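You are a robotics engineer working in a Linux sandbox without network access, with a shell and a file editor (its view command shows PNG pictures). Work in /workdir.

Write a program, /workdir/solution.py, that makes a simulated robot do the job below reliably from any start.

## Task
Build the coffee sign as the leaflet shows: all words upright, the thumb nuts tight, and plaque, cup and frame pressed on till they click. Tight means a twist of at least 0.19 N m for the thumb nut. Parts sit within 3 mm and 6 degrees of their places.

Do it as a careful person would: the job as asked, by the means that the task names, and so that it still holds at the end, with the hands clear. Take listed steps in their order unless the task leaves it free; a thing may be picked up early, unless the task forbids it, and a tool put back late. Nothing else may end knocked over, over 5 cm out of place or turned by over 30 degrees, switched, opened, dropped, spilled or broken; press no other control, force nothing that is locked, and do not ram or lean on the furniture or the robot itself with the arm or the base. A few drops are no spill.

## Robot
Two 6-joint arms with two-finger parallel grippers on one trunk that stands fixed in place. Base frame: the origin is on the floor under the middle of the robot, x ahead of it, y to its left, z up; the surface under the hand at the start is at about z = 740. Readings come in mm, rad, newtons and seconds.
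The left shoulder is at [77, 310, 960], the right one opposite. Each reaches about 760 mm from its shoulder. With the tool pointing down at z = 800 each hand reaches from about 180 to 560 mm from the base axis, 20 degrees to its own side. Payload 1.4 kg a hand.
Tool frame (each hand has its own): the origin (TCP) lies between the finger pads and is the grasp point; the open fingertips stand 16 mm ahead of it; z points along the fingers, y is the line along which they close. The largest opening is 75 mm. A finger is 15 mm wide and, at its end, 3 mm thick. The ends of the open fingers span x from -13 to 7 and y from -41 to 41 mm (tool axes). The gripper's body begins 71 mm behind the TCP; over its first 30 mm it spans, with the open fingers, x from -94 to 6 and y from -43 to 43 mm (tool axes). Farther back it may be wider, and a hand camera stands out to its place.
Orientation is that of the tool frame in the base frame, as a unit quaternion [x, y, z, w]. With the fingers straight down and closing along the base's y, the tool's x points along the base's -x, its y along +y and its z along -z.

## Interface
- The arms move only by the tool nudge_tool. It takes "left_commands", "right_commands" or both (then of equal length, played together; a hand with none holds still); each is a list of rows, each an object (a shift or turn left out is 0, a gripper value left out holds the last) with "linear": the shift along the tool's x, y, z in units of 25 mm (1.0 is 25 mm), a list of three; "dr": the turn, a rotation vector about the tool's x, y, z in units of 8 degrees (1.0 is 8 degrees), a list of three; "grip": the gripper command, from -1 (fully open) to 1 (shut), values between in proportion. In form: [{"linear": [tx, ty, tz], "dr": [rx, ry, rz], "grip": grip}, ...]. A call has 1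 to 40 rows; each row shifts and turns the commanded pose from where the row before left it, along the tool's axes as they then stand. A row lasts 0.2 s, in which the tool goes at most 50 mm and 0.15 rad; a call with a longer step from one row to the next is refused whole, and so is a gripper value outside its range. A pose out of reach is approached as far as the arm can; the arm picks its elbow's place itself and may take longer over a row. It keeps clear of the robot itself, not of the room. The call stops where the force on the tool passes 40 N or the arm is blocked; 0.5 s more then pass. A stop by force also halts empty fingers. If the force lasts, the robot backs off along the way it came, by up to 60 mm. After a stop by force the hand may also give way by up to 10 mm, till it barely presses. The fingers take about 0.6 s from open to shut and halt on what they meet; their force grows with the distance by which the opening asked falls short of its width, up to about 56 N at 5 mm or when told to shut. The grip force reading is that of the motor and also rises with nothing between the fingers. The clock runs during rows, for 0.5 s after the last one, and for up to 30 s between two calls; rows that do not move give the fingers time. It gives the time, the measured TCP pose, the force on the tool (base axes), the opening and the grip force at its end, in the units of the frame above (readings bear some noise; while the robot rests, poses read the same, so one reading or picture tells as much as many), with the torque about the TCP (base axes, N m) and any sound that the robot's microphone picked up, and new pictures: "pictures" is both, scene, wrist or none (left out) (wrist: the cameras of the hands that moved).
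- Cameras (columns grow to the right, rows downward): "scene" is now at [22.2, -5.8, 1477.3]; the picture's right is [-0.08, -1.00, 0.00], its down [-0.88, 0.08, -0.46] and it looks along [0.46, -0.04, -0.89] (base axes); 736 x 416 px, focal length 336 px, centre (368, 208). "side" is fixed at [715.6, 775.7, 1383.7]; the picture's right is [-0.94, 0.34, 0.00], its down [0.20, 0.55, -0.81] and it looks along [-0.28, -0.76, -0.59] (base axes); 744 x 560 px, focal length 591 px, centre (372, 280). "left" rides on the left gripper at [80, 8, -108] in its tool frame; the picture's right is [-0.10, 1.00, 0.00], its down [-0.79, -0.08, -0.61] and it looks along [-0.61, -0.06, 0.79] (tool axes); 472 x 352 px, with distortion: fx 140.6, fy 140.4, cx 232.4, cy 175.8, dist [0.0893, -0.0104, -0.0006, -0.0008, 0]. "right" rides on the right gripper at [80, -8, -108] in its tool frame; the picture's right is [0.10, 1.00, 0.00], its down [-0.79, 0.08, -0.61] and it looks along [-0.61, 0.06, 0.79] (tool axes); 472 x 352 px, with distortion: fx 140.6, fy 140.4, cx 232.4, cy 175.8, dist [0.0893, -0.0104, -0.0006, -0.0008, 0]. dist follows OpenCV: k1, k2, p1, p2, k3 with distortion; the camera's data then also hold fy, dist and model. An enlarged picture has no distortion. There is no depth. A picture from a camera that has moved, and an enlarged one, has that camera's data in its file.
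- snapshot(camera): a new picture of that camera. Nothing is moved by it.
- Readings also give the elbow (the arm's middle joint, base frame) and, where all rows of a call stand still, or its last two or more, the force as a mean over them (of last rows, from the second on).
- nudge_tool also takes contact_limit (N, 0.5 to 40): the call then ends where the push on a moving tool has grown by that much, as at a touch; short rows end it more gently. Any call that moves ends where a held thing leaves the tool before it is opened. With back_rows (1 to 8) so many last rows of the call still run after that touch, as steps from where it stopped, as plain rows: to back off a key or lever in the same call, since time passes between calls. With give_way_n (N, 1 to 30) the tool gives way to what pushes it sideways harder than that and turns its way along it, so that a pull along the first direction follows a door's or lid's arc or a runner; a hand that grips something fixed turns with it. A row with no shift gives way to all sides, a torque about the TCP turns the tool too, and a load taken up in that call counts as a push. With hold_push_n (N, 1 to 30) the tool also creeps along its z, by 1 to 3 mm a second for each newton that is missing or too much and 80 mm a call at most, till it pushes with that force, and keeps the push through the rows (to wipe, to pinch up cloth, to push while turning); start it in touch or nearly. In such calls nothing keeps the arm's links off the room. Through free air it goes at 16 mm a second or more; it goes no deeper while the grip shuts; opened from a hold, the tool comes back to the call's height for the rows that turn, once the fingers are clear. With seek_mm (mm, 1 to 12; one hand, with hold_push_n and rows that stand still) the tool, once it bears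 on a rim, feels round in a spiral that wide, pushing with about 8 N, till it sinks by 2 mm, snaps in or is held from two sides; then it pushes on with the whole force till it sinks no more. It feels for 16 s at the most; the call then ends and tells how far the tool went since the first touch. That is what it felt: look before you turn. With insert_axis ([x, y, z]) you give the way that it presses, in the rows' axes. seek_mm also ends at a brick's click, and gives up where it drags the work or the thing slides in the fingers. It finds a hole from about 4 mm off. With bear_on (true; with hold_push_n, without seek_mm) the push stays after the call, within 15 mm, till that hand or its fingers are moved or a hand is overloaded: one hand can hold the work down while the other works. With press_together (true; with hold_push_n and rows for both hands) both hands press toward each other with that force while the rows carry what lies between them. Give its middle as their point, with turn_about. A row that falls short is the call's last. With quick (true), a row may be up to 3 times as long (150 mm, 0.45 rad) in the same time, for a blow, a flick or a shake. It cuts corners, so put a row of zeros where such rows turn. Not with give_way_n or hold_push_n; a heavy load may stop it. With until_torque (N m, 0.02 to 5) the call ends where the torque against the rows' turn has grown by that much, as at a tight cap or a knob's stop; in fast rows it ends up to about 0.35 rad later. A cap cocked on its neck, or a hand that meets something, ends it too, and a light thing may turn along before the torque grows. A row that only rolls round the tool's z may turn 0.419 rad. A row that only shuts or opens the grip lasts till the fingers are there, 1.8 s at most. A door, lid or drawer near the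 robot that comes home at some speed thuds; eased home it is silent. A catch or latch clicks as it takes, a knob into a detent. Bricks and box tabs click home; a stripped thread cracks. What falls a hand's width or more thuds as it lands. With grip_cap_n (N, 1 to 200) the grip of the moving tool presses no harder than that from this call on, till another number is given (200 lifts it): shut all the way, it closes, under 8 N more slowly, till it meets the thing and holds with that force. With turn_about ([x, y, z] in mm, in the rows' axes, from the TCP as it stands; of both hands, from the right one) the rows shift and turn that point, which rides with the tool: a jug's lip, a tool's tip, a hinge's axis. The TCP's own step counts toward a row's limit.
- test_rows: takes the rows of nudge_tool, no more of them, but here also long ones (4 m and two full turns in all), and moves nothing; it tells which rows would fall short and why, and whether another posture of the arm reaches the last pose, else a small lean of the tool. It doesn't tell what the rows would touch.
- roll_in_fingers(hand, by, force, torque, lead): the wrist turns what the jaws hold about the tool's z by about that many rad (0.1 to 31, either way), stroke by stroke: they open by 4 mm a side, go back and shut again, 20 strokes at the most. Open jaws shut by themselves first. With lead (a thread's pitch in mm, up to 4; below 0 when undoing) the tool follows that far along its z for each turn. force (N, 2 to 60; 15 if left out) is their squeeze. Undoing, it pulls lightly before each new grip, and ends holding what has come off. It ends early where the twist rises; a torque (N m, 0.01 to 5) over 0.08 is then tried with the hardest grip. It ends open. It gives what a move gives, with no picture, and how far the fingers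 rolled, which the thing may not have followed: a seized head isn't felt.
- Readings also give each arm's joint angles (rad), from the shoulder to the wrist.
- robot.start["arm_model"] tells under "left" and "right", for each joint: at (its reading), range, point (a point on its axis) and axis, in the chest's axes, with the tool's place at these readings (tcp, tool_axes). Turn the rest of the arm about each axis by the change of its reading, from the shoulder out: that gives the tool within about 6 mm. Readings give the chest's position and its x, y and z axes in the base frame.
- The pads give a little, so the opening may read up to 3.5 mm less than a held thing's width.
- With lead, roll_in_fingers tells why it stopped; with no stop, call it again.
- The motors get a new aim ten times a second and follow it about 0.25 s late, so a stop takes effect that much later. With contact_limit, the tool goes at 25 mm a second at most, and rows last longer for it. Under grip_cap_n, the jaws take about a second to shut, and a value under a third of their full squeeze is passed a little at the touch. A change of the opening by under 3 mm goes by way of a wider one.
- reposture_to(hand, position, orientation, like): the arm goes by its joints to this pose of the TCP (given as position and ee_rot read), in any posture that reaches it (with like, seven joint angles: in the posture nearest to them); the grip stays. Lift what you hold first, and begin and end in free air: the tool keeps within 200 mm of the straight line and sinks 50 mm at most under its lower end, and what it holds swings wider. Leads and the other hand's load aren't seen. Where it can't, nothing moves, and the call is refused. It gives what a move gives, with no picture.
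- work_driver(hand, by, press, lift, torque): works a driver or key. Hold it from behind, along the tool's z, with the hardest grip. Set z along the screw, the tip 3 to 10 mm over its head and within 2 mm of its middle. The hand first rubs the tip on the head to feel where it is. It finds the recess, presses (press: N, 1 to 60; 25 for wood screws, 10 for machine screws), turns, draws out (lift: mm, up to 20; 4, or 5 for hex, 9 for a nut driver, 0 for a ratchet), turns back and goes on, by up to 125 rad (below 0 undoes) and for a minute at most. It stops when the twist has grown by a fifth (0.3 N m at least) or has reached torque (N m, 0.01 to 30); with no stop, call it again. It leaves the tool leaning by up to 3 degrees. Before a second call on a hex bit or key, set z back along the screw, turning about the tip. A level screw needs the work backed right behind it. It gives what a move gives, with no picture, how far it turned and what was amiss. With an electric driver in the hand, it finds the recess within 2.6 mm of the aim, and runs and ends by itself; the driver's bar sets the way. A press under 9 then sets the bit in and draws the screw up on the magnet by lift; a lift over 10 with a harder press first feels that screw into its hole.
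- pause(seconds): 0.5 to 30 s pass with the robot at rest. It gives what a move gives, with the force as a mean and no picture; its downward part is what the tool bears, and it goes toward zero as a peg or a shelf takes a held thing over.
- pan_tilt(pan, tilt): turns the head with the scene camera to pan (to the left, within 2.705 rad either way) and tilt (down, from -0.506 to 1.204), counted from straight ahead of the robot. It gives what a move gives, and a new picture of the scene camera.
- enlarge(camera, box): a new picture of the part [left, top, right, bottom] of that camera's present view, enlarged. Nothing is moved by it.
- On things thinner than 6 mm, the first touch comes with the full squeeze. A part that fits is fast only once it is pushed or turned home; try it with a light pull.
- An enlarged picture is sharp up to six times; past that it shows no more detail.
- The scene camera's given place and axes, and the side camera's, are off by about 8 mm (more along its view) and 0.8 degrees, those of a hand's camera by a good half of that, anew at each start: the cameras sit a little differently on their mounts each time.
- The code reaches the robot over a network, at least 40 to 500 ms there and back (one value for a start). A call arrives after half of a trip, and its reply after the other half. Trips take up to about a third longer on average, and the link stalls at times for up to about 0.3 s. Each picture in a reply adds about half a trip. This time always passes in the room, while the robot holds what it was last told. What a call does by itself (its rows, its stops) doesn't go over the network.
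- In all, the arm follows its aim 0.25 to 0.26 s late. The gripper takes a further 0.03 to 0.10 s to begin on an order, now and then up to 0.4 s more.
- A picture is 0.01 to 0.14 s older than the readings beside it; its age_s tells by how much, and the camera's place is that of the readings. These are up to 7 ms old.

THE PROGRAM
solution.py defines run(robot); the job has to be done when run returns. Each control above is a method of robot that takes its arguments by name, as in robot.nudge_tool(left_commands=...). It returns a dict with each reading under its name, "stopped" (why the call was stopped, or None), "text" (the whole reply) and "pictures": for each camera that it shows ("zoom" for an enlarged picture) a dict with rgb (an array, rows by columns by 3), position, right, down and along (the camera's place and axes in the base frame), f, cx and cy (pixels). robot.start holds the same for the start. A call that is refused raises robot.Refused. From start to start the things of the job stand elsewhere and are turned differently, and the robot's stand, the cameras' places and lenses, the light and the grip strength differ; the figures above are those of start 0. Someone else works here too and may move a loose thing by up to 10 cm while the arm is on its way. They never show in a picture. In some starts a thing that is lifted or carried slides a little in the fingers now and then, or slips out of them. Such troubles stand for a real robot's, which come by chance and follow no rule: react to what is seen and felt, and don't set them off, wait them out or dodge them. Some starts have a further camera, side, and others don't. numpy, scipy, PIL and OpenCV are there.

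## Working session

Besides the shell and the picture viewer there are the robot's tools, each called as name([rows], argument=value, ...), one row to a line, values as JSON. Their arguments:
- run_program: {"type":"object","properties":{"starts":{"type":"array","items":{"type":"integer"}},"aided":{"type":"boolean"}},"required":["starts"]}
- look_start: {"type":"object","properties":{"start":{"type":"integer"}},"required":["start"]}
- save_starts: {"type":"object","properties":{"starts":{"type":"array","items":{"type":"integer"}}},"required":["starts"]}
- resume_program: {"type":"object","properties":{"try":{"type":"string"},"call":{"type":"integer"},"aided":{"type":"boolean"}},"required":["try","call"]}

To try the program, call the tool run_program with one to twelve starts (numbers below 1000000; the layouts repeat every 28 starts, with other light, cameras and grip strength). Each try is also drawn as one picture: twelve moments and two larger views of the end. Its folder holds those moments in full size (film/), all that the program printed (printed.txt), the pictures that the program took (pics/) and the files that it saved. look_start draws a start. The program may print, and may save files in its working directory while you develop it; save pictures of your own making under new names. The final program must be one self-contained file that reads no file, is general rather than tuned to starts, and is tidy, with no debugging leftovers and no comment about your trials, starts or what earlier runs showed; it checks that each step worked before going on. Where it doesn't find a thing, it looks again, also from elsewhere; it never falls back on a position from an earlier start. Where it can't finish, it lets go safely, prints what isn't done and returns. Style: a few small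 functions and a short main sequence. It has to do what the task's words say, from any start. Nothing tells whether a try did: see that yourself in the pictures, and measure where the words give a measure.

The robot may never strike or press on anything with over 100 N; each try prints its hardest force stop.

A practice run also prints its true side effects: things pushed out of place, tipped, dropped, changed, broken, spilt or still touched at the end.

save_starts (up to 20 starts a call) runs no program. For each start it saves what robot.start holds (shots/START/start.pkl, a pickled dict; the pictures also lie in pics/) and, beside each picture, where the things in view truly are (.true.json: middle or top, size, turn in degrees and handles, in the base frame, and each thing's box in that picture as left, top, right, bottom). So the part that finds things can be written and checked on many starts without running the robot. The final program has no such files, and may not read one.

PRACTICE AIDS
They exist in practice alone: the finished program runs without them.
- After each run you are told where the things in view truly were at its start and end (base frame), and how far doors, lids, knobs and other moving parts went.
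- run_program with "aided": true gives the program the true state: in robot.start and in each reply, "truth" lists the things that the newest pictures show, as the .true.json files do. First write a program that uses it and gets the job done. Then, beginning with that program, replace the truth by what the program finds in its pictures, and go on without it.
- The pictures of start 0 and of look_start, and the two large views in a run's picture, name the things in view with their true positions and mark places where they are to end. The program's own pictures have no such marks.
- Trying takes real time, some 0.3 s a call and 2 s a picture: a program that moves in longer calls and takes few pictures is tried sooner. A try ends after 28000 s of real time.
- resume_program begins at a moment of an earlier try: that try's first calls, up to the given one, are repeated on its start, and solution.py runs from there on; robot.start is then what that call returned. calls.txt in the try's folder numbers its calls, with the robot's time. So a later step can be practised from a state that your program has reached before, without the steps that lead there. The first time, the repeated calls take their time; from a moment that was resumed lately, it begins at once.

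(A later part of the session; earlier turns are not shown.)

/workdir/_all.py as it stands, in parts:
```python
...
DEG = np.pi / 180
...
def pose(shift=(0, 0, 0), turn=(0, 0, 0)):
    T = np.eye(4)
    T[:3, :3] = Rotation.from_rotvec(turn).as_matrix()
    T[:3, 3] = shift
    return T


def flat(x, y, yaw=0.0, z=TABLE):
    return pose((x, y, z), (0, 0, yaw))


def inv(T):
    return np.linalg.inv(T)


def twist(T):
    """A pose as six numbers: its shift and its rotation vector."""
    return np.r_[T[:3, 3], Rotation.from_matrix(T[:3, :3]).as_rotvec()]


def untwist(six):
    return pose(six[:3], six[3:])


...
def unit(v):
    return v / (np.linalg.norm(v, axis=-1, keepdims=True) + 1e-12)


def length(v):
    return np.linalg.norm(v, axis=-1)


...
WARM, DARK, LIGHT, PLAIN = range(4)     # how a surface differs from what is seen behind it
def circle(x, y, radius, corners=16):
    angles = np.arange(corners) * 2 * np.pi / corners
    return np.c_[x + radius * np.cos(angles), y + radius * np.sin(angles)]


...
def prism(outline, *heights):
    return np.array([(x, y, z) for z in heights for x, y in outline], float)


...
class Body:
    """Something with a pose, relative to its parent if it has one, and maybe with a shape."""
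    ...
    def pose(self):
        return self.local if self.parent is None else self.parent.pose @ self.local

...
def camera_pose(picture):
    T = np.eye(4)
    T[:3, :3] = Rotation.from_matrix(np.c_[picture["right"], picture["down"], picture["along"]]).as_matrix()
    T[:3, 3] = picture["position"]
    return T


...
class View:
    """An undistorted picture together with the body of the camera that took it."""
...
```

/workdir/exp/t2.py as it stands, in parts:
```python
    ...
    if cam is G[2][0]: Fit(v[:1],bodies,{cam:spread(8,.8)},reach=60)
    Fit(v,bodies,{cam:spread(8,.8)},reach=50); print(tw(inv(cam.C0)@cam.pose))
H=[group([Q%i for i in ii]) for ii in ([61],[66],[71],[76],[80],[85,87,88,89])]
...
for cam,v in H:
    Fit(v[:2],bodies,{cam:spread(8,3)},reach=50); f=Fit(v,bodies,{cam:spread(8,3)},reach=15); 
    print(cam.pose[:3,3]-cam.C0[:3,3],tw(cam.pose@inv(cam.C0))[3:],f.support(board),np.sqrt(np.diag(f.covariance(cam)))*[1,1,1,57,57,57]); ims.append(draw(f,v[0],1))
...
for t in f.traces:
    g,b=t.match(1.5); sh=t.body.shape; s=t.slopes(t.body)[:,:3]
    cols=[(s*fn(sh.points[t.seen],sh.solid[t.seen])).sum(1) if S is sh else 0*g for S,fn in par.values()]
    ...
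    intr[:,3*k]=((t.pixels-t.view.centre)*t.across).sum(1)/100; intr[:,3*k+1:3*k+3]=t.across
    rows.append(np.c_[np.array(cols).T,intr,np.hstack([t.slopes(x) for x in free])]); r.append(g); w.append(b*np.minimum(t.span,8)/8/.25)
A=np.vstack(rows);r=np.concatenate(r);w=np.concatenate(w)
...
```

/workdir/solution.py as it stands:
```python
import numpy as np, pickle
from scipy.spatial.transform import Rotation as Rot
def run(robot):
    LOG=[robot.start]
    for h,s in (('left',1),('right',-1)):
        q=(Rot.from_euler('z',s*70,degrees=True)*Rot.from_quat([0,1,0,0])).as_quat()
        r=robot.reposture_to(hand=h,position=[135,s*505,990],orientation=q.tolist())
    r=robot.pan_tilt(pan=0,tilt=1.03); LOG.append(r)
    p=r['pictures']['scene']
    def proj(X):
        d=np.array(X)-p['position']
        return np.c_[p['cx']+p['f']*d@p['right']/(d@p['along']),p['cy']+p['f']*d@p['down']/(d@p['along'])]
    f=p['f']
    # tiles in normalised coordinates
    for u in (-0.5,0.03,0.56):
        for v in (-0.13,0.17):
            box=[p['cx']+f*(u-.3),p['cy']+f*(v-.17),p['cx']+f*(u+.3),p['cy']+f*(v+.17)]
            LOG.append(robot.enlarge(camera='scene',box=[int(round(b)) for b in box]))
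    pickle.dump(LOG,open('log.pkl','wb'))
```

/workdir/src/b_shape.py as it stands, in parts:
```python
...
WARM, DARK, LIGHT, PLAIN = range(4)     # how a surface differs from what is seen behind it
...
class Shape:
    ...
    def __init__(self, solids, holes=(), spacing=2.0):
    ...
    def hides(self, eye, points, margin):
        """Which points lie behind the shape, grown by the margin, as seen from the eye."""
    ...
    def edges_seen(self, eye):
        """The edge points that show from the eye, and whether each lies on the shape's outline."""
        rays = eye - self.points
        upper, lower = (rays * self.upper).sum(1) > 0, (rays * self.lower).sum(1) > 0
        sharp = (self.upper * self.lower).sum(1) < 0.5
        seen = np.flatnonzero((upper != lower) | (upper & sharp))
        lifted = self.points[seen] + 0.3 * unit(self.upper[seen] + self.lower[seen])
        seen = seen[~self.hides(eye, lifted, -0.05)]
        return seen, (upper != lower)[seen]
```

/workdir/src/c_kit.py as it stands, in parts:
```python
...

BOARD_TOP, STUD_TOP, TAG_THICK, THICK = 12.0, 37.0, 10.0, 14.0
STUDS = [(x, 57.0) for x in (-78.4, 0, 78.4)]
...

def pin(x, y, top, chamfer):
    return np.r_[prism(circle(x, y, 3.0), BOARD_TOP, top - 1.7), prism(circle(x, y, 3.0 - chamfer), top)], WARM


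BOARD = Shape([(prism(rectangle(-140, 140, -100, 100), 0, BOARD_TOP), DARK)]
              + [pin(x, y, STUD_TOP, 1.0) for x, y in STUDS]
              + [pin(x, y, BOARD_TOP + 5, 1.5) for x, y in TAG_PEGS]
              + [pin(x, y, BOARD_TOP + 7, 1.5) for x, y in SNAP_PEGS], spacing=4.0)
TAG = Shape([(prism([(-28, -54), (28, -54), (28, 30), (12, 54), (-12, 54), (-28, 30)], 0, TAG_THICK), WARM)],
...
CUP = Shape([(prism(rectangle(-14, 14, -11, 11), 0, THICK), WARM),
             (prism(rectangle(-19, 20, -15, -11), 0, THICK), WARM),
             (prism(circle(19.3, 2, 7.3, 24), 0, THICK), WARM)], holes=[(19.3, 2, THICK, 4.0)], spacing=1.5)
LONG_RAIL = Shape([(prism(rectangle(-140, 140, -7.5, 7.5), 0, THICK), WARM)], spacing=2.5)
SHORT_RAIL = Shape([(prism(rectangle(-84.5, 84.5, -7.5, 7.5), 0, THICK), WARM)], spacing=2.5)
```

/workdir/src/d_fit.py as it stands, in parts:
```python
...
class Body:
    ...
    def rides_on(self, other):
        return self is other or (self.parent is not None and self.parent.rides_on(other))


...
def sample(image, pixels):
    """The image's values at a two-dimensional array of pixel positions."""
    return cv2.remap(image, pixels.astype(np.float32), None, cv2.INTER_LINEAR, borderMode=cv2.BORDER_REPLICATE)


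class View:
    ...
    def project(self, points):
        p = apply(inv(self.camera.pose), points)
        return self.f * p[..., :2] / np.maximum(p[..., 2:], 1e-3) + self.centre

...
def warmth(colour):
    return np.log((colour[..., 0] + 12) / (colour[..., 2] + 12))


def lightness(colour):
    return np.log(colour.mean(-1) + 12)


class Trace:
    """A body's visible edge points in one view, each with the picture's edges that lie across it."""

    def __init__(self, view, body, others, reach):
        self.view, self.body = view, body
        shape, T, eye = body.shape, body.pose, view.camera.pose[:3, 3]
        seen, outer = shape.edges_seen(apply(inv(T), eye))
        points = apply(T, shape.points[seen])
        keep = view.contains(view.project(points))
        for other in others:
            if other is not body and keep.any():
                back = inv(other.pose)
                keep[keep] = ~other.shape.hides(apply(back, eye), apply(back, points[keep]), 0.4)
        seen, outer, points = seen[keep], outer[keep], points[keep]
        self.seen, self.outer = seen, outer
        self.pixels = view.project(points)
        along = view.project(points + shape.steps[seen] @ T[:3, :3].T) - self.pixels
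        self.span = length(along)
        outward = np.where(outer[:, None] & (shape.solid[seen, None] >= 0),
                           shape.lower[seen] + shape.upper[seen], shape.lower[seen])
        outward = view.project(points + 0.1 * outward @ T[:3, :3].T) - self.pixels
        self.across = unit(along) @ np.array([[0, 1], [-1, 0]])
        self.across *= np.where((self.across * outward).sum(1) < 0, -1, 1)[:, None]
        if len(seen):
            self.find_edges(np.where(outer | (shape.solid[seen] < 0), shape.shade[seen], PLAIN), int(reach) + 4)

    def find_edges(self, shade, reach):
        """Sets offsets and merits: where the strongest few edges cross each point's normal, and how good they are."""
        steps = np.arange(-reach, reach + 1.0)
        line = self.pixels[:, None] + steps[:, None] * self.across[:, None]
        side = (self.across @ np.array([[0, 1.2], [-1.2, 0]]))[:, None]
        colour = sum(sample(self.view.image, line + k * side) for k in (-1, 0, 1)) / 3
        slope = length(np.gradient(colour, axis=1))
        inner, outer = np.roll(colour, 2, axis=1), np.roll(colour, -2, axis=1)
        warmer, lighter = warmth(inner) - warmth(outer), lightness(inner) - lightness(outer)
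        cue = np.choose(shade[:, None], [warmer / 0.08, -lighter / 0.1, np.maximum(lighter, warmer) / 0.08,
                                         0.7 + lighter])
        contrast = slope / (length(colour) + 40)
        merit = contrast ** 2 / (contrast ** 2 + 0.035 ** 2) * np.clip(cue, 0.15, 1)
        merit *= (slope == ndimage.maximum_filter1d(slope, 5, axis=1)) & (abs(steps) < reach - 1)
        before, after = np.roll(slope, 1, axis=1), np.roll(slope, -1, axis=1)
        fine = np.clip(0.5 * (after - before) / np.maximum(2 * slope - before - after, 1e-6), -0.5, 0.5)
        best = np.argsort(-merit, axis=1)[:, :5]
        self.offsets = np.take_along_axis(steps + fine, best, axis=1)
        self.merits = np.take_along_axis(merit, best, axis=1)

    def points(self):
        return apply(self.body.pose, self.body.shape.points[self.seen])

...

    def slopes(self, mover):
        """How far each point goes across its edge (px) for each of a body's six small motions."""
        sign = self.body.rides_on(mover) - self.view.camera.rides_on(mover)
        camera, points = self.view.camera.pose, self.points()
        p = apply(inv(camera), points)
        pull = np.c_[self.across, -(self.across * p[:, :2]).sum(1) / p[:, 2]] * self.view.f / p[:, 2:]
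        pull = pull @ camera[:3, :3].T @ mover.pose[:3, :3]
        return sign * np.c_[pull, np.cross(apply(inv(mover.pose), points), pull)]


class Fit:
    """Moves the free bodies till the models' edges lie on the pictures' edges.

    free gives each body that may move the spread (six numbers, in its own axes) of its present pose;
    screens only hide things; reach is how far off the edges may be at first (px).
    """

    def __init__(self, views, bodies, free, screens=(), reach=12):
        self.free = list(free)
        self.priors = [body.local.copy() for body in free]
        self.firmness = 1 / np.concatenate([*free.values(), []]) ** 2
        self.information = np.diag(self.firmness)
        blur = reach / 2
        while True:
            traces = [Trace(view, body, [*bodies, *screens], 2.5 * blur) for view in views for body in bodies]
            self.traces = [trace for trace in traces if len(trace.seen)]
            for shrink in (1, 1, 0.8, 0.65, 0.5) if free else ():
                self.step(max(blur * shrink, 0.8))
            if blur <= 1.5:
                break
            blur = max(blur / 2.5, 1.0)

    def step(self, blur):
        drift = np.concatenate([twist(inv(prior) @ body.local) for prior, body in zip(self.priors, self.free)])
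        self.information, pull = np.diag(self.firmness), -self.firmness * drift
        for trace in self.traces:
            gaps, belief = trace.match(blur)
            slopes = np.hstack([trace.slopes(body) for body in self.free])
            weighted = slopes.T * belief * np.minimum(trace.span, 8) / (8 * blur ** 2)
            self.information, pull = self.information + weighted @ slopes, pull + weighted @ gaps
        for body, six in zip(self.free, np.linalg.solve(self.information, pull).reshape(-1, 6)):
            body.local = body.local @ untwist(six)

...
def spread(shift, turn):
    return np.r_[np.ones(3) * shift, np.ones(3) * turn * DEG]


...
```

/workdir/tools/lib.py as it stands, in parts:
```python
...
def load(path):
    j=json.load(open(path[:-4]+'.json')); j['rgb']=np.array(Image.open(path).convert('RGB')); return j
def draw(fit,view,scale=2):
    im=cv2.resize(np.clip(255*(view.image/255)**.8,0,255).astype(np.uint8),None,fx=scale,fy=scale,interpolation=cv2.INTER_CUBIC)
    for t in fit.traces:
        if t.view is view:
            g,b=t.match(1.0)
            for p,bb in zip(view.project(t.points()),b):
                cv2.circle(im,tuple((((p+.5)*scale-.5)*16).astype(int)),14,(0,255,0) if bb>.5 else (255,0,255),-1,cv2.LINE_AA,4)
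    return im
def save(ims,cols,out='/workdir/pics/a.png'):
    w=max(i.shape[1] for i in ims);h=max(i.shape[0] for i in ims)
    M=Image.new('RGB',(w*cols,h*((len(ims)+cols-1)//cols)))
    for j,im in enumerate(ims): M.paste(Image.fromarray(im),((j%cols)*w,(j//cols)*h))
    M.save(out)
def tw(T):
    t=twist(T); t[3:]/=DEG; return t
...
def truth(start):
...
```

View /workdir/pics/a.png

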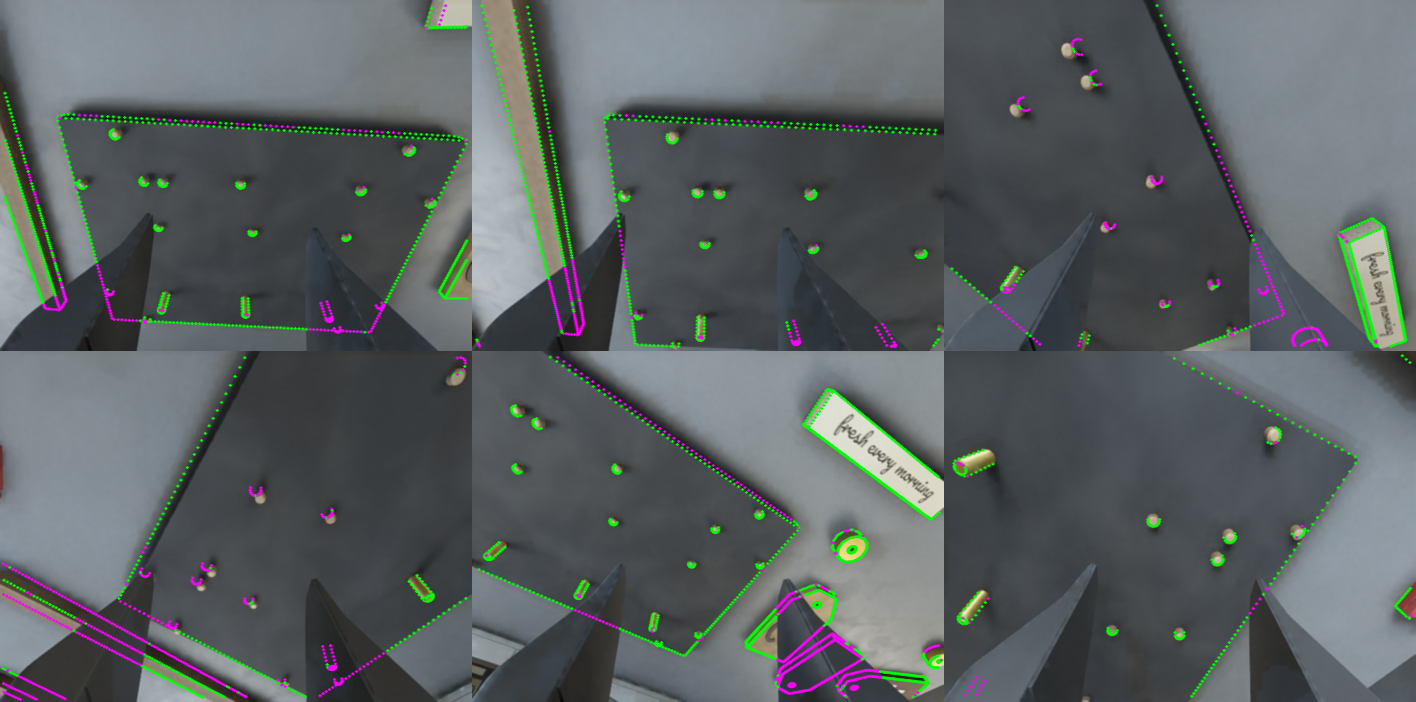

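```bash
cd /workdir; python3 - <<'E'
import re
s=open('src/b_shape.py').read()
s=s.replace("lifted = self.points[seen] + 0.3 * unit(self.upper[seen] + self.lower[seen])\n        seen = seen[~self.hides(eye, lifted, -0.05)]","beside = self.points[seen] + (0.7, 0.7, -0.15) * unit(self.upper[seen] + self.lower[seen])\n        seen = seen[~self.hides(eye, beside, -0.05)]")
open('src/b_shape.py','w').write(s)
s=open('src/c_kit.py').read()
s=s.replace("= 12.0, 37.0","= 14.0, 37.0").replace("BOARD_TOP + 5,","BOARD_TOP + 4.5,").replace("BOARD_TOP + 7,","BOARD_TOP + 6.5,").replace("(-19, 20, -15","(-19.4, 19.4, -15").replace("19.3, 2","18.8, 2").replace("57.0)","57.3)")
open('src/c_kit.py','w').write(s)
s=open('src/d_fit.py').read()
s=s.replace('''    def __init__(self, view, body, others, reach):''','''    def __init__(self, view, body, others):''')
s=s.replace('''        if len(seen):
            self.find_edges(np.where(outer | (shape.solid[seen] < 0), shape.shade[seen], PLAIN), int(reach) + 4)

    def find_edges(self, shade, reach):''','''        self.shade = np.where(outer | (shape.solid[seen] < 0), shape.shade[seen], PLAIN)

    def find_edges(self, reach):''').replace("np.choose(shade[","np.choose(self.shade[").replace("self.seen, self.outer = seen, outer\n        self.pixels = view.project(points)","self.seen, self.pixels = seen, view.project(points)")
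s=s.replace('''    def slopes(self, mover):
        """How far each point goes across its edge (px) for each of a body's six small motions."""
''','''    def slopes(self, mover, way):
        """How far each point goes along a way in the picture (px) for each of a body's six small motions."""
''').replace("np.c_[self.across, -(self.across * p[:, :2])","np.c_[way, -(way * p[:, :2])").replace("trace.slopes(body) for","trace.slopes(body, trace.across) for")
s=s.replace('''            traces = [Trace(view, body, [*bodies, *screens], 2.5 * blur) for view in views for body in bodies]
            self.traces = [trace for trace in traces if len(trace.seen)]
''','''            self.traces = traces_of(views, bodies, screens)
            for trace in self.traces:
                trace.find_edges(int(2.5 * blur) + 4)
''')
s=s.replace('''class Fit:''','''def traces_of(views, bodies, screens):
    traces = [Trace(view, body, [*bodies, *screens]) for view in views for body in bodies]
    return [trace for trace in traces if len(trace.seen)]


def search(view, bodies, mover, sigma, screens=()):
    """Coarse alignment: tries many poses of one body and keeps that whose outlines part the colours best."""
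    traces = [t for t in traces_of([view], bodies, screens) if t.body.rides_on(mover) != view.camera.rides_on(mover)]
    if not traces:
        return
    pixels, across, shade, span = (np.concatenate([getattr(t, key) for t in traces])
                                   for key in ("pixels", "across", "shade", "span"))
    flow = np.stack([np.vstack([t.slopes(mover, way + 0 * t.pixels) for t in traces]) for way in np.eye(2)], 1)
    random = np.random.default_rng(0)
    odds = span * np.choose(shade, [1, 0.5, 1, 1e-6])
    some = random.choice(len(odds), 250, p=odds / odds.sum())
    fields = np.dstack([warmth(view.image), lightness(view.image)])
    tries = random.normal(size=(4000, 6)) * 1.3
    for blur in (8, 8, 5, 5, 3, 3, 2, 1.5):
        soft = cv2.GaussianBlur(fields, (0, 0), blur)
        moved = pixels[some] + np.einsum("pak,tk->tpa", flow[some] * sigma, tries, optimize=True)
        steps = sample(soft, moved - blur * across[some]) - sample(soft, moved + blur * across[some])
        steps = (steps * np.array([(8, 0), (0, -4), (0, 4), (0, 0)])[shade[some]]).sum(2)
        best = tries[np.argsort(0.004 * (tries ** 2).sum(1) - np.tanh(steps).mean(1))[:60]]
        parents, plus, minus = best[random.integers(len(best), size=(3, 1200))]
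        tries = np.r_[best, parents + (plus - minus) * random.uniform(0, 0.7, (1200, 1))]
    mover.local = mover.local @ untwist(best[0] * sigma)


class Fit:''')
open('src/d_fit.py','w').write(s)
s=open('exp/t2.py').read()
s=s.replace("Fit(v[:2],bodies,{cam:spread(8,3)},reach=50); f=Fit(v,bodies,{cam:spread(8,3)},reach=15);","import time;t=time.time();search(v[0],bodies,cam,spread(8,2.5));print(time.time()-t);Fit(v[:1],bodies,{cam:spread(8,3)},reach=8);f=Fit(v,bodies,{cam:spread(8,3)},reach=8);")
s=s.replace("Fit(v,bodies,{cam:spread(8,.8)},reach=50);","Fit(v,bodies,{cam:spread(8,.8)},reach=50);Fit(v,bodies,{cam:spread(8,.8)},reach=20);")
s=s.replace("t.slopes(t.body)","t.slopes(t.body,t.across)").replace("t.slopes(x)","t.slopes(x,t.across)")
open('exp/t2.py','w').write(s)
E
python3 exp/t2.py
```

```text
[-6.66 -3.41 -7.01 -0.19  0.66 -0.18]
[-7.61 -4.69 -6.89 -0.28  0.72 -0.13]
[ -0.99   5.7  -10.18   0.4   -0.21  -0.49]
0.2746000289916992
[ 9.83 -8.93 -2.25] [-1.82  1.59  2.78] 0.6923261025588424 [0.33 0.29 0.09 0.07 0.05 0.04]
0.24869585037231445
[  9.18 -10.24  -2.47] [-1.18  1.83  2.85] 0.741991521461014 [0.36 0.33 0.16 0.09 0.08 0.05]
0.24684810638427734
[21.79  0.04  1.43] [-2.86  2.86  3.64] 0.42901944177159634 [0.26 0.66 0.18 0.17 0.05 0.05]
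0.24526166915893555
[  3.87  -8.42 -11.54] [-2.76  1.7   3.28] 0.6034656478125066 [0.32 0.46 0.2  0.11 0.08 0.04]
0.25327563285827637
[11.26 -5.29 -3.91] [-2.43  0.77  2.64] 0.7024139672776498 [0.32 0.41 0.14 0.08 0.05 0.04]
0.2633960247039795
[10.49  2.44 -5.16] [-1.4   2.01  2.57] 0.7506064963866973 [0.11 0.11 0.05 0.04 0.03 0.02]
pin[-78.4  57.3]x 0.63±0.06; pin[-78.4  57.3]y -0.12±0.03; pin[ 0.  57.3]x 0.33±0.05; pin[ 0.  57.3]y -0.12±0.03; pin[78.4 57.3]x -0.11±0.04; pin[78.4 57.3]y -0.07±0.03; pin[-78.4 -20. ]x 0.43±0.07; pin[-78.4 -20. ]y 0.04±0.05; pin[  0. -20.]x 0.13±0.05; pin[  0. -20.]y 0.12±0.04; pin[ 78.4 -20. ]x -0.06±0.07; pin[ 78.4 -20. ]y 0.08±0.05; pin[-100.8  -92.5]x 0.64±0.10; pin[-100.8  -92.5]y -0.13±0.09; pin[-100.8   92.5]x 1.12±0.12; pin[-100.8   92.5]y 0.37±0.10; pin[100.8 -92.5]x -0.37±0.07; pin[100.8 -92.5]y -0.19±0.07; pin[100.8  92.5]x -0.39±0.05; pin[100.8  92.5]y 0.21±0.06; pin[-132.5  -55. ]x -0.05±0.08; pin[-132.5  -55. ]y 0.04±0.08; pin[-132.5   55. ]x 0.11±0.09; pin[-132.5   55. ]y 0.27±0.09; pin[132.5 -55. ]x 0.48±0.07; pin[132.5 -55. ]y -0.06±0.07; pin[132.5  55. ]x 0.34±0.05; pin[132.5  55. ]y 0.13±0.04; pin[-77. -62.]x 0.13±0.09; pin[-77. -62.]y 0.09±0.09; pin[ 13. -62.]x 0.11±0.05; pin[ 13. -62.]y -0.08±0.04; pin[ 71. -60.]x 0.20±0.04; pin[ 71. -60.]y -0.14±0.04; pin[ 85. -60.]x 0.23±0.06; pin[ 85. -60.]y -0.10±0.05; boardtop -0.11±0.02; studtop 0.07±0.04; studr -0.01±0.01; tagpegtop 1.13±0.07; tagpegr -0.19±0.02; pegtop 0.84±0.05; pegr -0.13±0.01; tagx -0.07±0.01; tagy 0.03±0.02; tagz 0.44±0.02; plaquex 0.07±0.02; plaquey -0.03±0.01; plaquez -0.61±0.02; longx 0.38±0.03; longy -0.15±0.01; longz -0.03±0.02; shortx 0.02±0.05; shorty -0.12±0.02; shortz 0.14±0.03; nutx -0.04±0.01; nuty 0.08±0.01; nutz -0.33±0.03; tagchamf -0.01±0.03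; taghole y 0.00±3.16; taghole r 0.00±3.16; nuthole r 0.00±3.16; cupx -0.16±0.02; cupy -0.16±1.24; cupz0 -0.30±0.03; cupz1 -0.56±0.03; cupz2 -0.57±0.04; sauc x0 -0.08±0.04; sauc x1 -0.12±0.05; sauc y0 -0.21±1.24; sauc y1 -0.31±1.24; hx -0.30±0.05; hy -0.13±1.24; hr 0.12±0.02; hri 0.00±3.16; scenef% 1.39±0.13; scenecx -0.14±0.09; scenecy -0.08±0.10; sidef% -0.55±0.08; sidecx 0.19±0.08; sidecy 0.30±0.06; handf% 0.19±0.09; handcx 0.32±0.07; handcy -0.04±0.07
```

```bash
cd /workdir; python3 - <<'E'
s=open('src/b_shape.py').read()
s=s.replace("seen = seen[~self.hides(eye, beside, -0.05)]","seen = seen[np.where(self.solid[seen] < 0, upper[seen], ~self.hides(eye, beside, -0.05))]")
open('src/b_shape.py','w').write(s)
s=open('src/c_kit.py').read()
s=s.replace("BOARD_TOP + 4.5,","BOARD_TOP + 5.5,").replace("BOARD_TOP + 6.5,","BOARD_TOP + 7.5,").replace("78.4","78.0").replace("100.8","100.0").replace("57.3","57.0")
open('src/c_kit.py','w').write(s)
E
cat > exp/t3.py <<'E'
exec(open('/workdir/tools/lib.py').read())
bodies=truth(0); board=[b for b in bodies if b.shape is BOARD][0]
ims=[]
for i in (71,76):
    p=load('runs/004_start0/pics/%03d_zoom.png'%i); cam=Body(camera_pose(p)); v=View(p,cam); C0=cam.pose
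    ims.append(draw(Fit([v],bodies,{},reach=2),v,1))
    search(v,bodies,cam,spread(8,2.5)); ims.append(draw(Fit([v],bodies,{},reach=2),v,1)); print(cam.pose[:3,3]-C0[:3,3],tw(cam.pose@inv(C0))[3:])
    search(v,bodies,cam,spread(8,2.5)); ims.append(draw(Fit([v],bodies,{},reach=2),v,1)); print(cam.pose[:3,3]-C0[:3,3],tw(cam.pose@inv(C0))[3:])
save(ims,3)
E
python3 exp/t3.py
```

```text
[15.69 -8.4  -6.19] [-0.46  1.19  3.53]
[16.5  -8.22 -8.35] [-0.11  1.25  3.72]
[  1.74  -9.39 -10.27] [-2.43  1.88  3.08]
[  1.63  -9.11 -12.19] [-2.73  1.45  2.98]
```

View /workdir/pics/a.png

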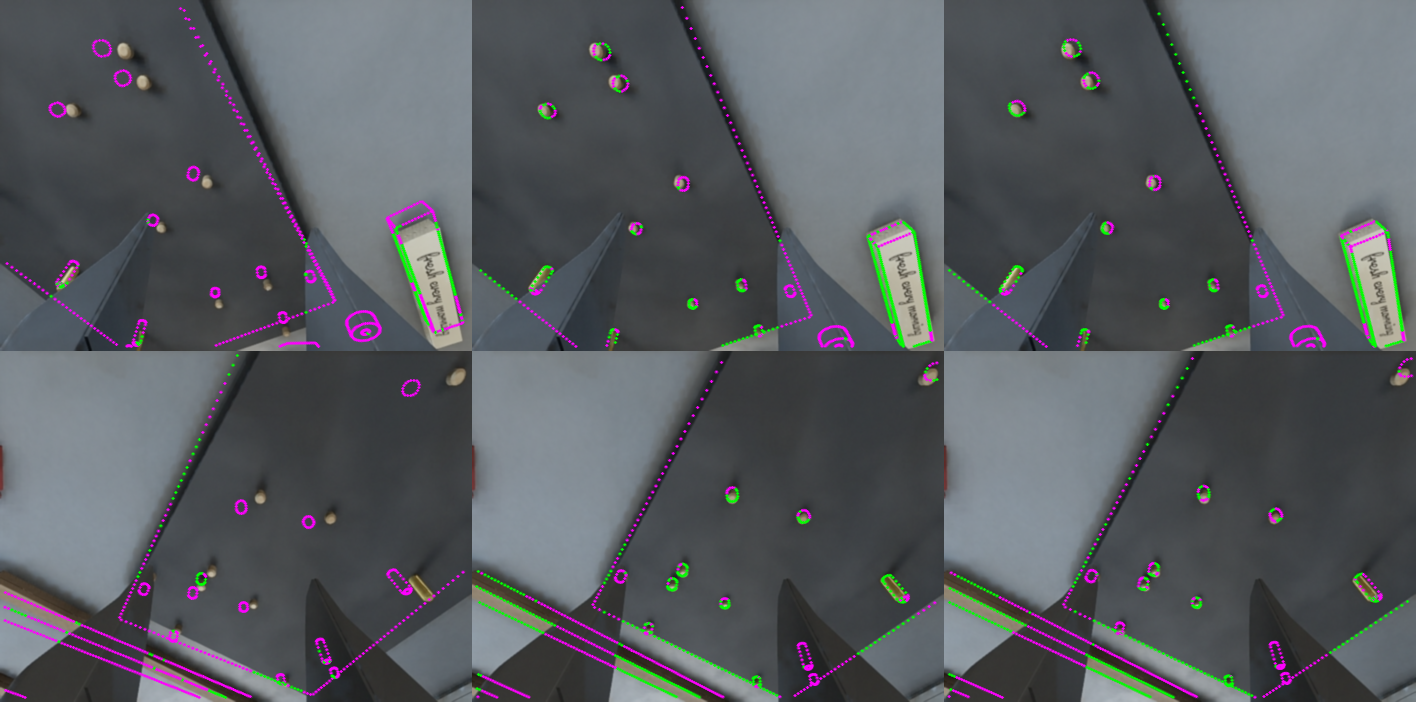

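```bash
cd /workdir; python3 - <<'E'
s=open('src/d_fit.py').read()
s=s.replace("[warmer / 0.08, -lighter / 0.1, np.maximum(lighter, warmer) / 0.08,","[warmer / 0.08, 0.7 - lighter, np.maximum(lighter, warmer) / 0.08,")
s=s.replace("contrast = slope / (length(colour) + 40)","contrast = (slope - np.minimum(np.roll(slope, 3, axis=1), np.roll(slope, -3, axis=1))) / (length(colour) + 40)")
s=s.replace("0.035 ** 2","0.03 ** 2")
s=s.replace("        self.shade = np.where(outer |","        self.span *= np.where(shape.shade[seen] == DARK, np.where(shape.points[seen, 2] < 1, 0.1, 0.5), 1)\n        self.shade = np.where(outer |")
s=s.replace("self.span = length(along)","self.span = np.minimum(length(along), 8)").replace("np.minimum(trace.span, 8)","trace.span")
open('src/d_fit.py','w').write(s)
E
python3 exp/t2.py
```

```text
[-7.01 -4.38 -6.99 -0.26  0.68 -0.18]
[-8.01 -6.55 -6.96 -0.42  0.74 -0.13]
[-1.03  6.06 -9.77  0.42 -0.21 -0.5 ]
0.2969074249267578
[10.18 -8.73 -2.19] [-1.84  1.66  2.77] 0.6834869009188516 [0.33 0.35 0.1  0.08 0.05 0.04]
0.23579740524291992
[ 9.51 -9.54 -1.96] [-1.29  1.96  2.83] 0.7114574510606856 [0.4  0.4  0.18 0.11 0.09 0.07]
0.2342822551727295
[13.81 -1.61 -1.32] [-2.16  1.62  2.79] 0.649358168691173 [0.27 0.58 0.15 0.15 0.06 0.05]
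0.226409912109375
[  3.42  -8.63 -12.07] [-2.81  1.58  3.43] 0.4996052942738671 [0.4  0.52 0.24 0.13 0.11 0.05]
0.24692392349243164
[11.78 -5.4  -3.71] [-2.42  0.87  2.67] 0.815867138870776 [0.38 0.45 0.15 0.09 0.06 0.04]
0.2737870216369629
[10.26  3.06 -5.23] [-1.52  1.94  2.69] 0.8092902216289962 [0.1  0.11 0.05 0.04 0.03 0.02]
pin[-78.  57.]x 0.13±0.06; pin[-78.  57.]y 0.04±0.04; pin[ 0. 57.]x 0.24±0.05; pin[ 0. 57.]y 0.04±0.03; pin[78. 57.]x 0.28±0.04; pin[78. 57.]y 0.09±0.03; pin[-78. -20.]x -0.00±0.07; pin[-78. -20.]y -0.02±0.05; pin[  0. -20.]x 0.15±0.05; pin[  0. -20.]y 0.02±0.04; pin[ 78. -20.]x 0.31±0.06; pin[ 78. -20.]y 0.01±0.05; pin[-100.   -92.5]x -0.20±0.10; pin[-100.   -92.5]y -0.10±0.10; pin[-100.    92.5]x 0.22±0.11; pin[-100.    92.5]y 0.29±0.10; pin[100.  -92.5]x 0.33±0.07; pin[100.  -92.5]y -0.26±0.07; pin[100.   92.5]x 0.37±0.05; pin[100.   92.5]y 0.30±0.05; pin[-132.5  -55. ]x -0.16±0.08; pin[-132.5  -55. ]y -0.03±0.08; pin[-132.5   55. ]x -0.07±0.09; pin[-132.5   55. ]y 0.06±0.09; pin[132.5 -55. ]x 0.51±0.07; pin[132.5 -55. ]y -0.18±0.07; pin[132.5  55. ]x 0.43±0.05; pin[132.5  55. ]y 0.10±0.05; pin[-77. -62.]x -0.00±0.09; pin[-77. -62.]y 0.06±0.09; pin[ 13. -62.]x 0.14±0.05; pin[ 13. -62.]y -0.12±0.04; pin[ 71. -60.]x 0.28±0.04; pin[ 71. -60.]y -0.19±0.04; pin[ 85. -60.]x 0.27±0.06; pin[ 85. -60.]y -0.22±0.05; boardtop -0.05±0.03; studtop 0.04±0.04; studr -0.01±0.01; tagpegtop 0.08±0.06; tagpegr -0.16±0.02; pegtop 0.05±0.04; pegr -0.12±0.01; tagx -0.07±0.01; tagy -0.02±0.02; tagz 0.44±0.02; plaquex 0.09±0.02; plaquey -0.04±0.01; plaquez -0.62±0.02; longx 0.25±0.04; longy -0.16±0.01; longz -0.04±0.02; shortx -0.02±0.05; shorty -0.12±0.02; shortz 0.15±0.03; nutx -0.05±0.01; nuty 0.08±0.01; nutz -0.35±0.03; tagchamf -0.00±0.03; taghole y 0.07±0.04;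 taghole r -0.03±0.02; nuthole r -0.06±0.01; cupx -0.17±0.02; cupy -0.24±1.24; cupz0 -0.31±0.03; cupz1 -0.56±0.03; cupz2 -0.53±0.03; sauc x0 -0.11±0.04; sauc x1 -0.07±0.05; sauc y0 -0.26±1.24; sauc y1 -0.35±1.24; hx -0.27±0.04; hy -0.15±1.24; hr 0.12±0.02; hri 0.01±0.02; scenef% 0.85±0.14; scenecx -0.07±0.09; scenecy -0.16±0.12; sidef% -0.35±0.09; sidecx 0.03±0.09; sidecy 0.22±0.07; handf% 0.04±0.09; handcx 0.22±0.08; handcy 0.08±0.07
```

```bash
cd /workdir; python3 - <<'E'
s=open('src/c_kit.py').read()
s=s.replace("14.0, 37.0, 10.0, 14.0","14.0, 37.0, 10.4, 13.6").replace("92.5","92.7").replace("132.5","132.7").replace("-7.5, 7.5), 0, THICK","-7.33, 7.33), 0, 14").replace("3.6)]","3.55)]").replace("3.4)]","3.35)]").replace("18.8, 2","18.6, 2")
s=s.replace('''def pin(x, y, top, chamfer):
    return np.r_[prism(circle(x, y, 3.0), BOARD_TOP, top - 1.7), prism(circle(x, y, 3.0 - chamfer), top)], WARM''','''def pin(x, y, top, radius, tip):
    return np.r_[prism(circle(x, y, radius), BOARD_TOP, top - 1.7), prism(circle(x, y, tip), top)], WARM''').replace("STUD_TOP, 1.0)","STUD_TOP, 3.0, 2.0)").replace(", 1.5) for",", 2.88, 1.4) for")
open('src/c_kit.py','w').write(s)
E
cat > src/f_kin.py <<'E'
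# ---------------------------------------------------------------- kinematics

FINGERS_DOWN = np.diag([-1.0, 1, -1, 1])
JOINT_AXES = np.eye(3)[[2, 1, 1, 1, 0, 2]]
LINKS = np.array([(20, 0, 0), (0, 0, 264), (245, 0, 60), (0, 0, -74), (0, 0, 0), (-44, 0, -166.3)])
JOINT_RANGES = np.array([(-2.0, 2.0), (-1.53, 2.05), (-1.33, 1.48), (-3.1, -0.035), (-1.53, 1.53), (-2.05, 2.05)])


def shoulder(side):
    return np.array([60, 300.0 * side, 960])


def link_poses(side, joints):
    """The frames of the six joints and of the tool. side is 1 for the left arm, -1 for the right."""
    frames, T = [], pose(shoulder(side))
    for axis, link, angle in zip(JOINT_AXES, LINKS, joints):
        frames.append(T @ pose(turn=axis * angle))
        T = frames[-1] @ pose(link)
    return frames + [T]


def joints_for(side, tools):
    """The joint angles for one tool pose or an array of them; out of reach, the elbow is straight."""
    wrist = tools[..., :3, :] @ (-44, 0, -166.3, 1) - shoulder(side)
    swing = np.arctan2(wrist[..., 1], wrist[..., 0])
    turned = Rotation.from_rotvec(np.multiply.outer(-swing, (0, 0, 1))).as_matrix()
    m = turned @ tools[..., :3, :3] @ FINGERS_DOWN[:3, :3]
    pitch = np.arctan2(m[..., 0, 2], m[..., 2, 2])
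    out, up = length(wrist[..., :2]) - 20 + 74 * np.sin(pitch), wrist[..., 2] + 74 * np.cos(pitch)
    upper, fore = length(LINKS[1:3])
    bend = np.arccos(np.clip((out ** 2 + up ** 2 - upper ** 2 - fore ** 2) / (2 * upper * fore), -1, 1))
    lift = np.arctan2(out, up) - np.arctan2(fore * np.sin(bend), upper + fore * np.cos(bend))
    elbow = bend - np.arctan2(LINKS[2, 0], LINKS[2, 2])
    return np.stack([swing, lift, elbow, pitch - lift - elbow, -np.arcsin(np.clip(m[..., 1, 2], -1, 1)),
                     np.arctan2(m[..., 1, 0], m[..., 1, 1])], -1)


def leeway(side, tools):
    """How far the joint nearest to its end is from there (rad); below zero the pose is out of reach."""
    joints = joints_for(side, tools)
    room = np.minimum(joints - JOINT_RANGES[:, 0], JOINT_RANGES[:, 1] - joints)
    room[..., 2] = np.minimum(room[..., 2], 0.5 * (joints[..., 2] - JOINT_RANGES[2, 0] - 0.35))
    return room.min(-1)


E
cat > tools/build.py <<'E'
import glob,sys
# usage: build.py [main file]
main=sys.argv[1] if len(sys.argv)>1 else '/workdir/src/z_main.py'
src=''.join(open(f).read() for f in sorted(glob.glob('/workdir/src/[a-y]_*.py')))
for m in sys.argv[1:] or [main]: src+=open(m).read()
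compile(src,'solution.py','exec'); open('/workdir/solution.py','w').write(src); print(len(src.splitlines()),'lines')
E
cat > exp/m1.py <<'E'
import pickle
def run(robot):
    LOG=[]
    def rd(r,h): return pose(r[h+'_position'],Rotation.from_quat(r[h+'_ee_rot']).as_rotvec())
    aim={h:rd(robot.start,h) for h in ('left','right')}
    def move(h,T,grip=None):
        s=1 if h=='left' else -1
        a,b=joints_for(s,aim[h]),joints_for(s,T)
        for n in range(1,60):
            path=[aim[h]]+[link_poses(s,a+(b-a)*k/n)[-1] for k in range(1,n)]+[T]
            st=np.array([twist(inv(p)@q) for p,q in zip(path,path[1:])])
            if length(st[:,:3]).max()<45 and length(st[:,3:]).max()<.145: break
        rows=[{'linear':(x[:3]/25).tolist(),'dr':(x[3:]/DEG/8).tolist()} for x in st]
        if grip is not None: rows+=[{'grip':grip}]
        rows+=[{}]
        for k in range(0,len(rows),40): r=robot.nudge_tool(**{h+'_commands':rows[k:k+40]})
        aim[h]=T; print(h,n,twist(inv(T)@rd(r,h)).round(3),r['stopped'])
        r.pop('truth',0); return r
    park=lambda s:flat(135,505*s,s*70*DEG,990)@FINGERS_DOWN
    move('left',park(1));move('right',park(-1))
    rng=np.random.default_rng(1)
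    for h,s in (('right',-1),('left',1)):
        k=0
        while k<22:
            T=flat(rng.uniform(380,600),s*rng.uniform(-50,330),0,rng.uniform(830,880))@pose(turn=(s*-rng.uniform(-.1,.4),-rng.uniform(-.05,.6),0))@pose(turn=(0,0,rng.uniform(-1.7,1.7)))@FINGERS_DOWN
            if leeway(s,T)<.08: continue
            k+=1
            r=move(h,T); z=robot.enlarge(camera=h,box=[60,0,412,262]); LOG.append((h,T,r,z['pictures']['zoom']))
        T0=flat(450,s*30,0,830)@pose(turn=(0,-.2,0))@FINGERS_DOWN
        for d in [(0,0,0),(0,3,0),(0,6,0),(0,3,0),(0,0,0),(3,0,0),(6,0,0),(3,0,0),(0,0,0),(0,0,-5),(0,0,-10),(0,0,-5),(0,0,0)]:
            T=pose(d)@T0; r=move(h,T); z=robot.enlarge(camera=h,box=[60,0,412,262]); LOG.append((h,T,r,z['pictures']['zoom']))
        move(h,park(s))
    pickle.dump(LOG,open('log.pkl','wb')); LOG=[]
    p=robot.pan_tilt(pan=0,tilt=1.03)['pictures']['scene']
    for roll in (0,90,-90):
      for grip in (-1,1):
        T=flat(330,-30,0,1000)@pose(turn=(0,-32*DEG,0))@pose(turn=(0,0,90*DEG))@pose(turn=(0,-90*DEG,0))@FINGERS_DOWN@pose(turn=(0,0,roll*DEG))
        T=pose((0,120,0))@T
        print(leeway(-1,T),joints_for(-1,T))
        if leeway(-1,T)<0: continue
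        r=move('right',T,grip)
        z=robot.enlarge(camera='scene',box=[270,130,530,280]); w=robot.enlarge(camera='right',box=[150,110,320,236]); LOG.append((T,r,z['pictures']['zoom'],w['pictures']['zoom']))
    pickle.dump(LOG,open('log2.pkl','wb'))
E
python3 - <<'E'
exec(open('/workdir/tools/lib.py').read())
s=pickle.load(open('/workdir/shots/0/start.pkl','rb'))
for h,sd in (('left',1),('right',-1)):
    T=pose(s[h+'_position'],Rotation.from_quat(s[h+'_ee_rot']).as_rotvec()); q=joints_for(sd,T); print(q,s[h+'_joint angles'],tw(inv(T)@link_poses(sd,q)[-1]),leeway(sd,np.array([T,T])))
    T=T@pose(turn=(.3,.4,.5));print(tw(inv(T)@link_poses(sd,joints_for(sd,T))[-1]))
for roll in (0,90,-90):
        T=flat(330,90,0,1000)@pose(turn=(0,-32*DEG,0))@pose(turn=(0,0,90*DEG))@pose(turn=(0,-90*DEG,0))@FINGERS_DOWN@pose(turn=(0,0,roll*DEG))
        print(leeway(-1,T),joints_for(-1,T))
E
python3 tools/build.py exp/m1.py
```

```text
[ 0.55  0.08  0.03 -0.12  0.01 -0.55] [-0.55, 0.08, 0.0, 1.606, 1.45, 1.578, -0.546] [  -0.    0.    0.   -0. -180.   -0.] [0.08 0.08]
[  -0.   -0.    0.   -0. -180.   -0.]
[ 0.55  0.29  0.   -0.3   0.01 -0.55] [0.552, 0.293, 0.0, 1.571, 1.269, 1.564, 0.55] [  0.   0.  -0.  -0. 180.  -0.] [0.27 0.27]
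[   0.   -0.   -0.    0. -180.   -0.]
0.4978974213631431 [ 0.74  0.24  0.8  -2.6   0.83  0.56]
0.5062178105308224 [ 0.63  0.42  0.6  -2.59  0.94 -1.01]
-0.07930168743308208 [ 0.77  0.43  0.89 -2.9   0.81  2.13]
468 lines
```

```bash
cd /workdir; sed -i 's/return frames + \[T\]/return frames + [T @ FINGERS_DOWN]/' src/f_kin.py; python3 tools/build.py exp/m1.py
```

```text
468 lines
```

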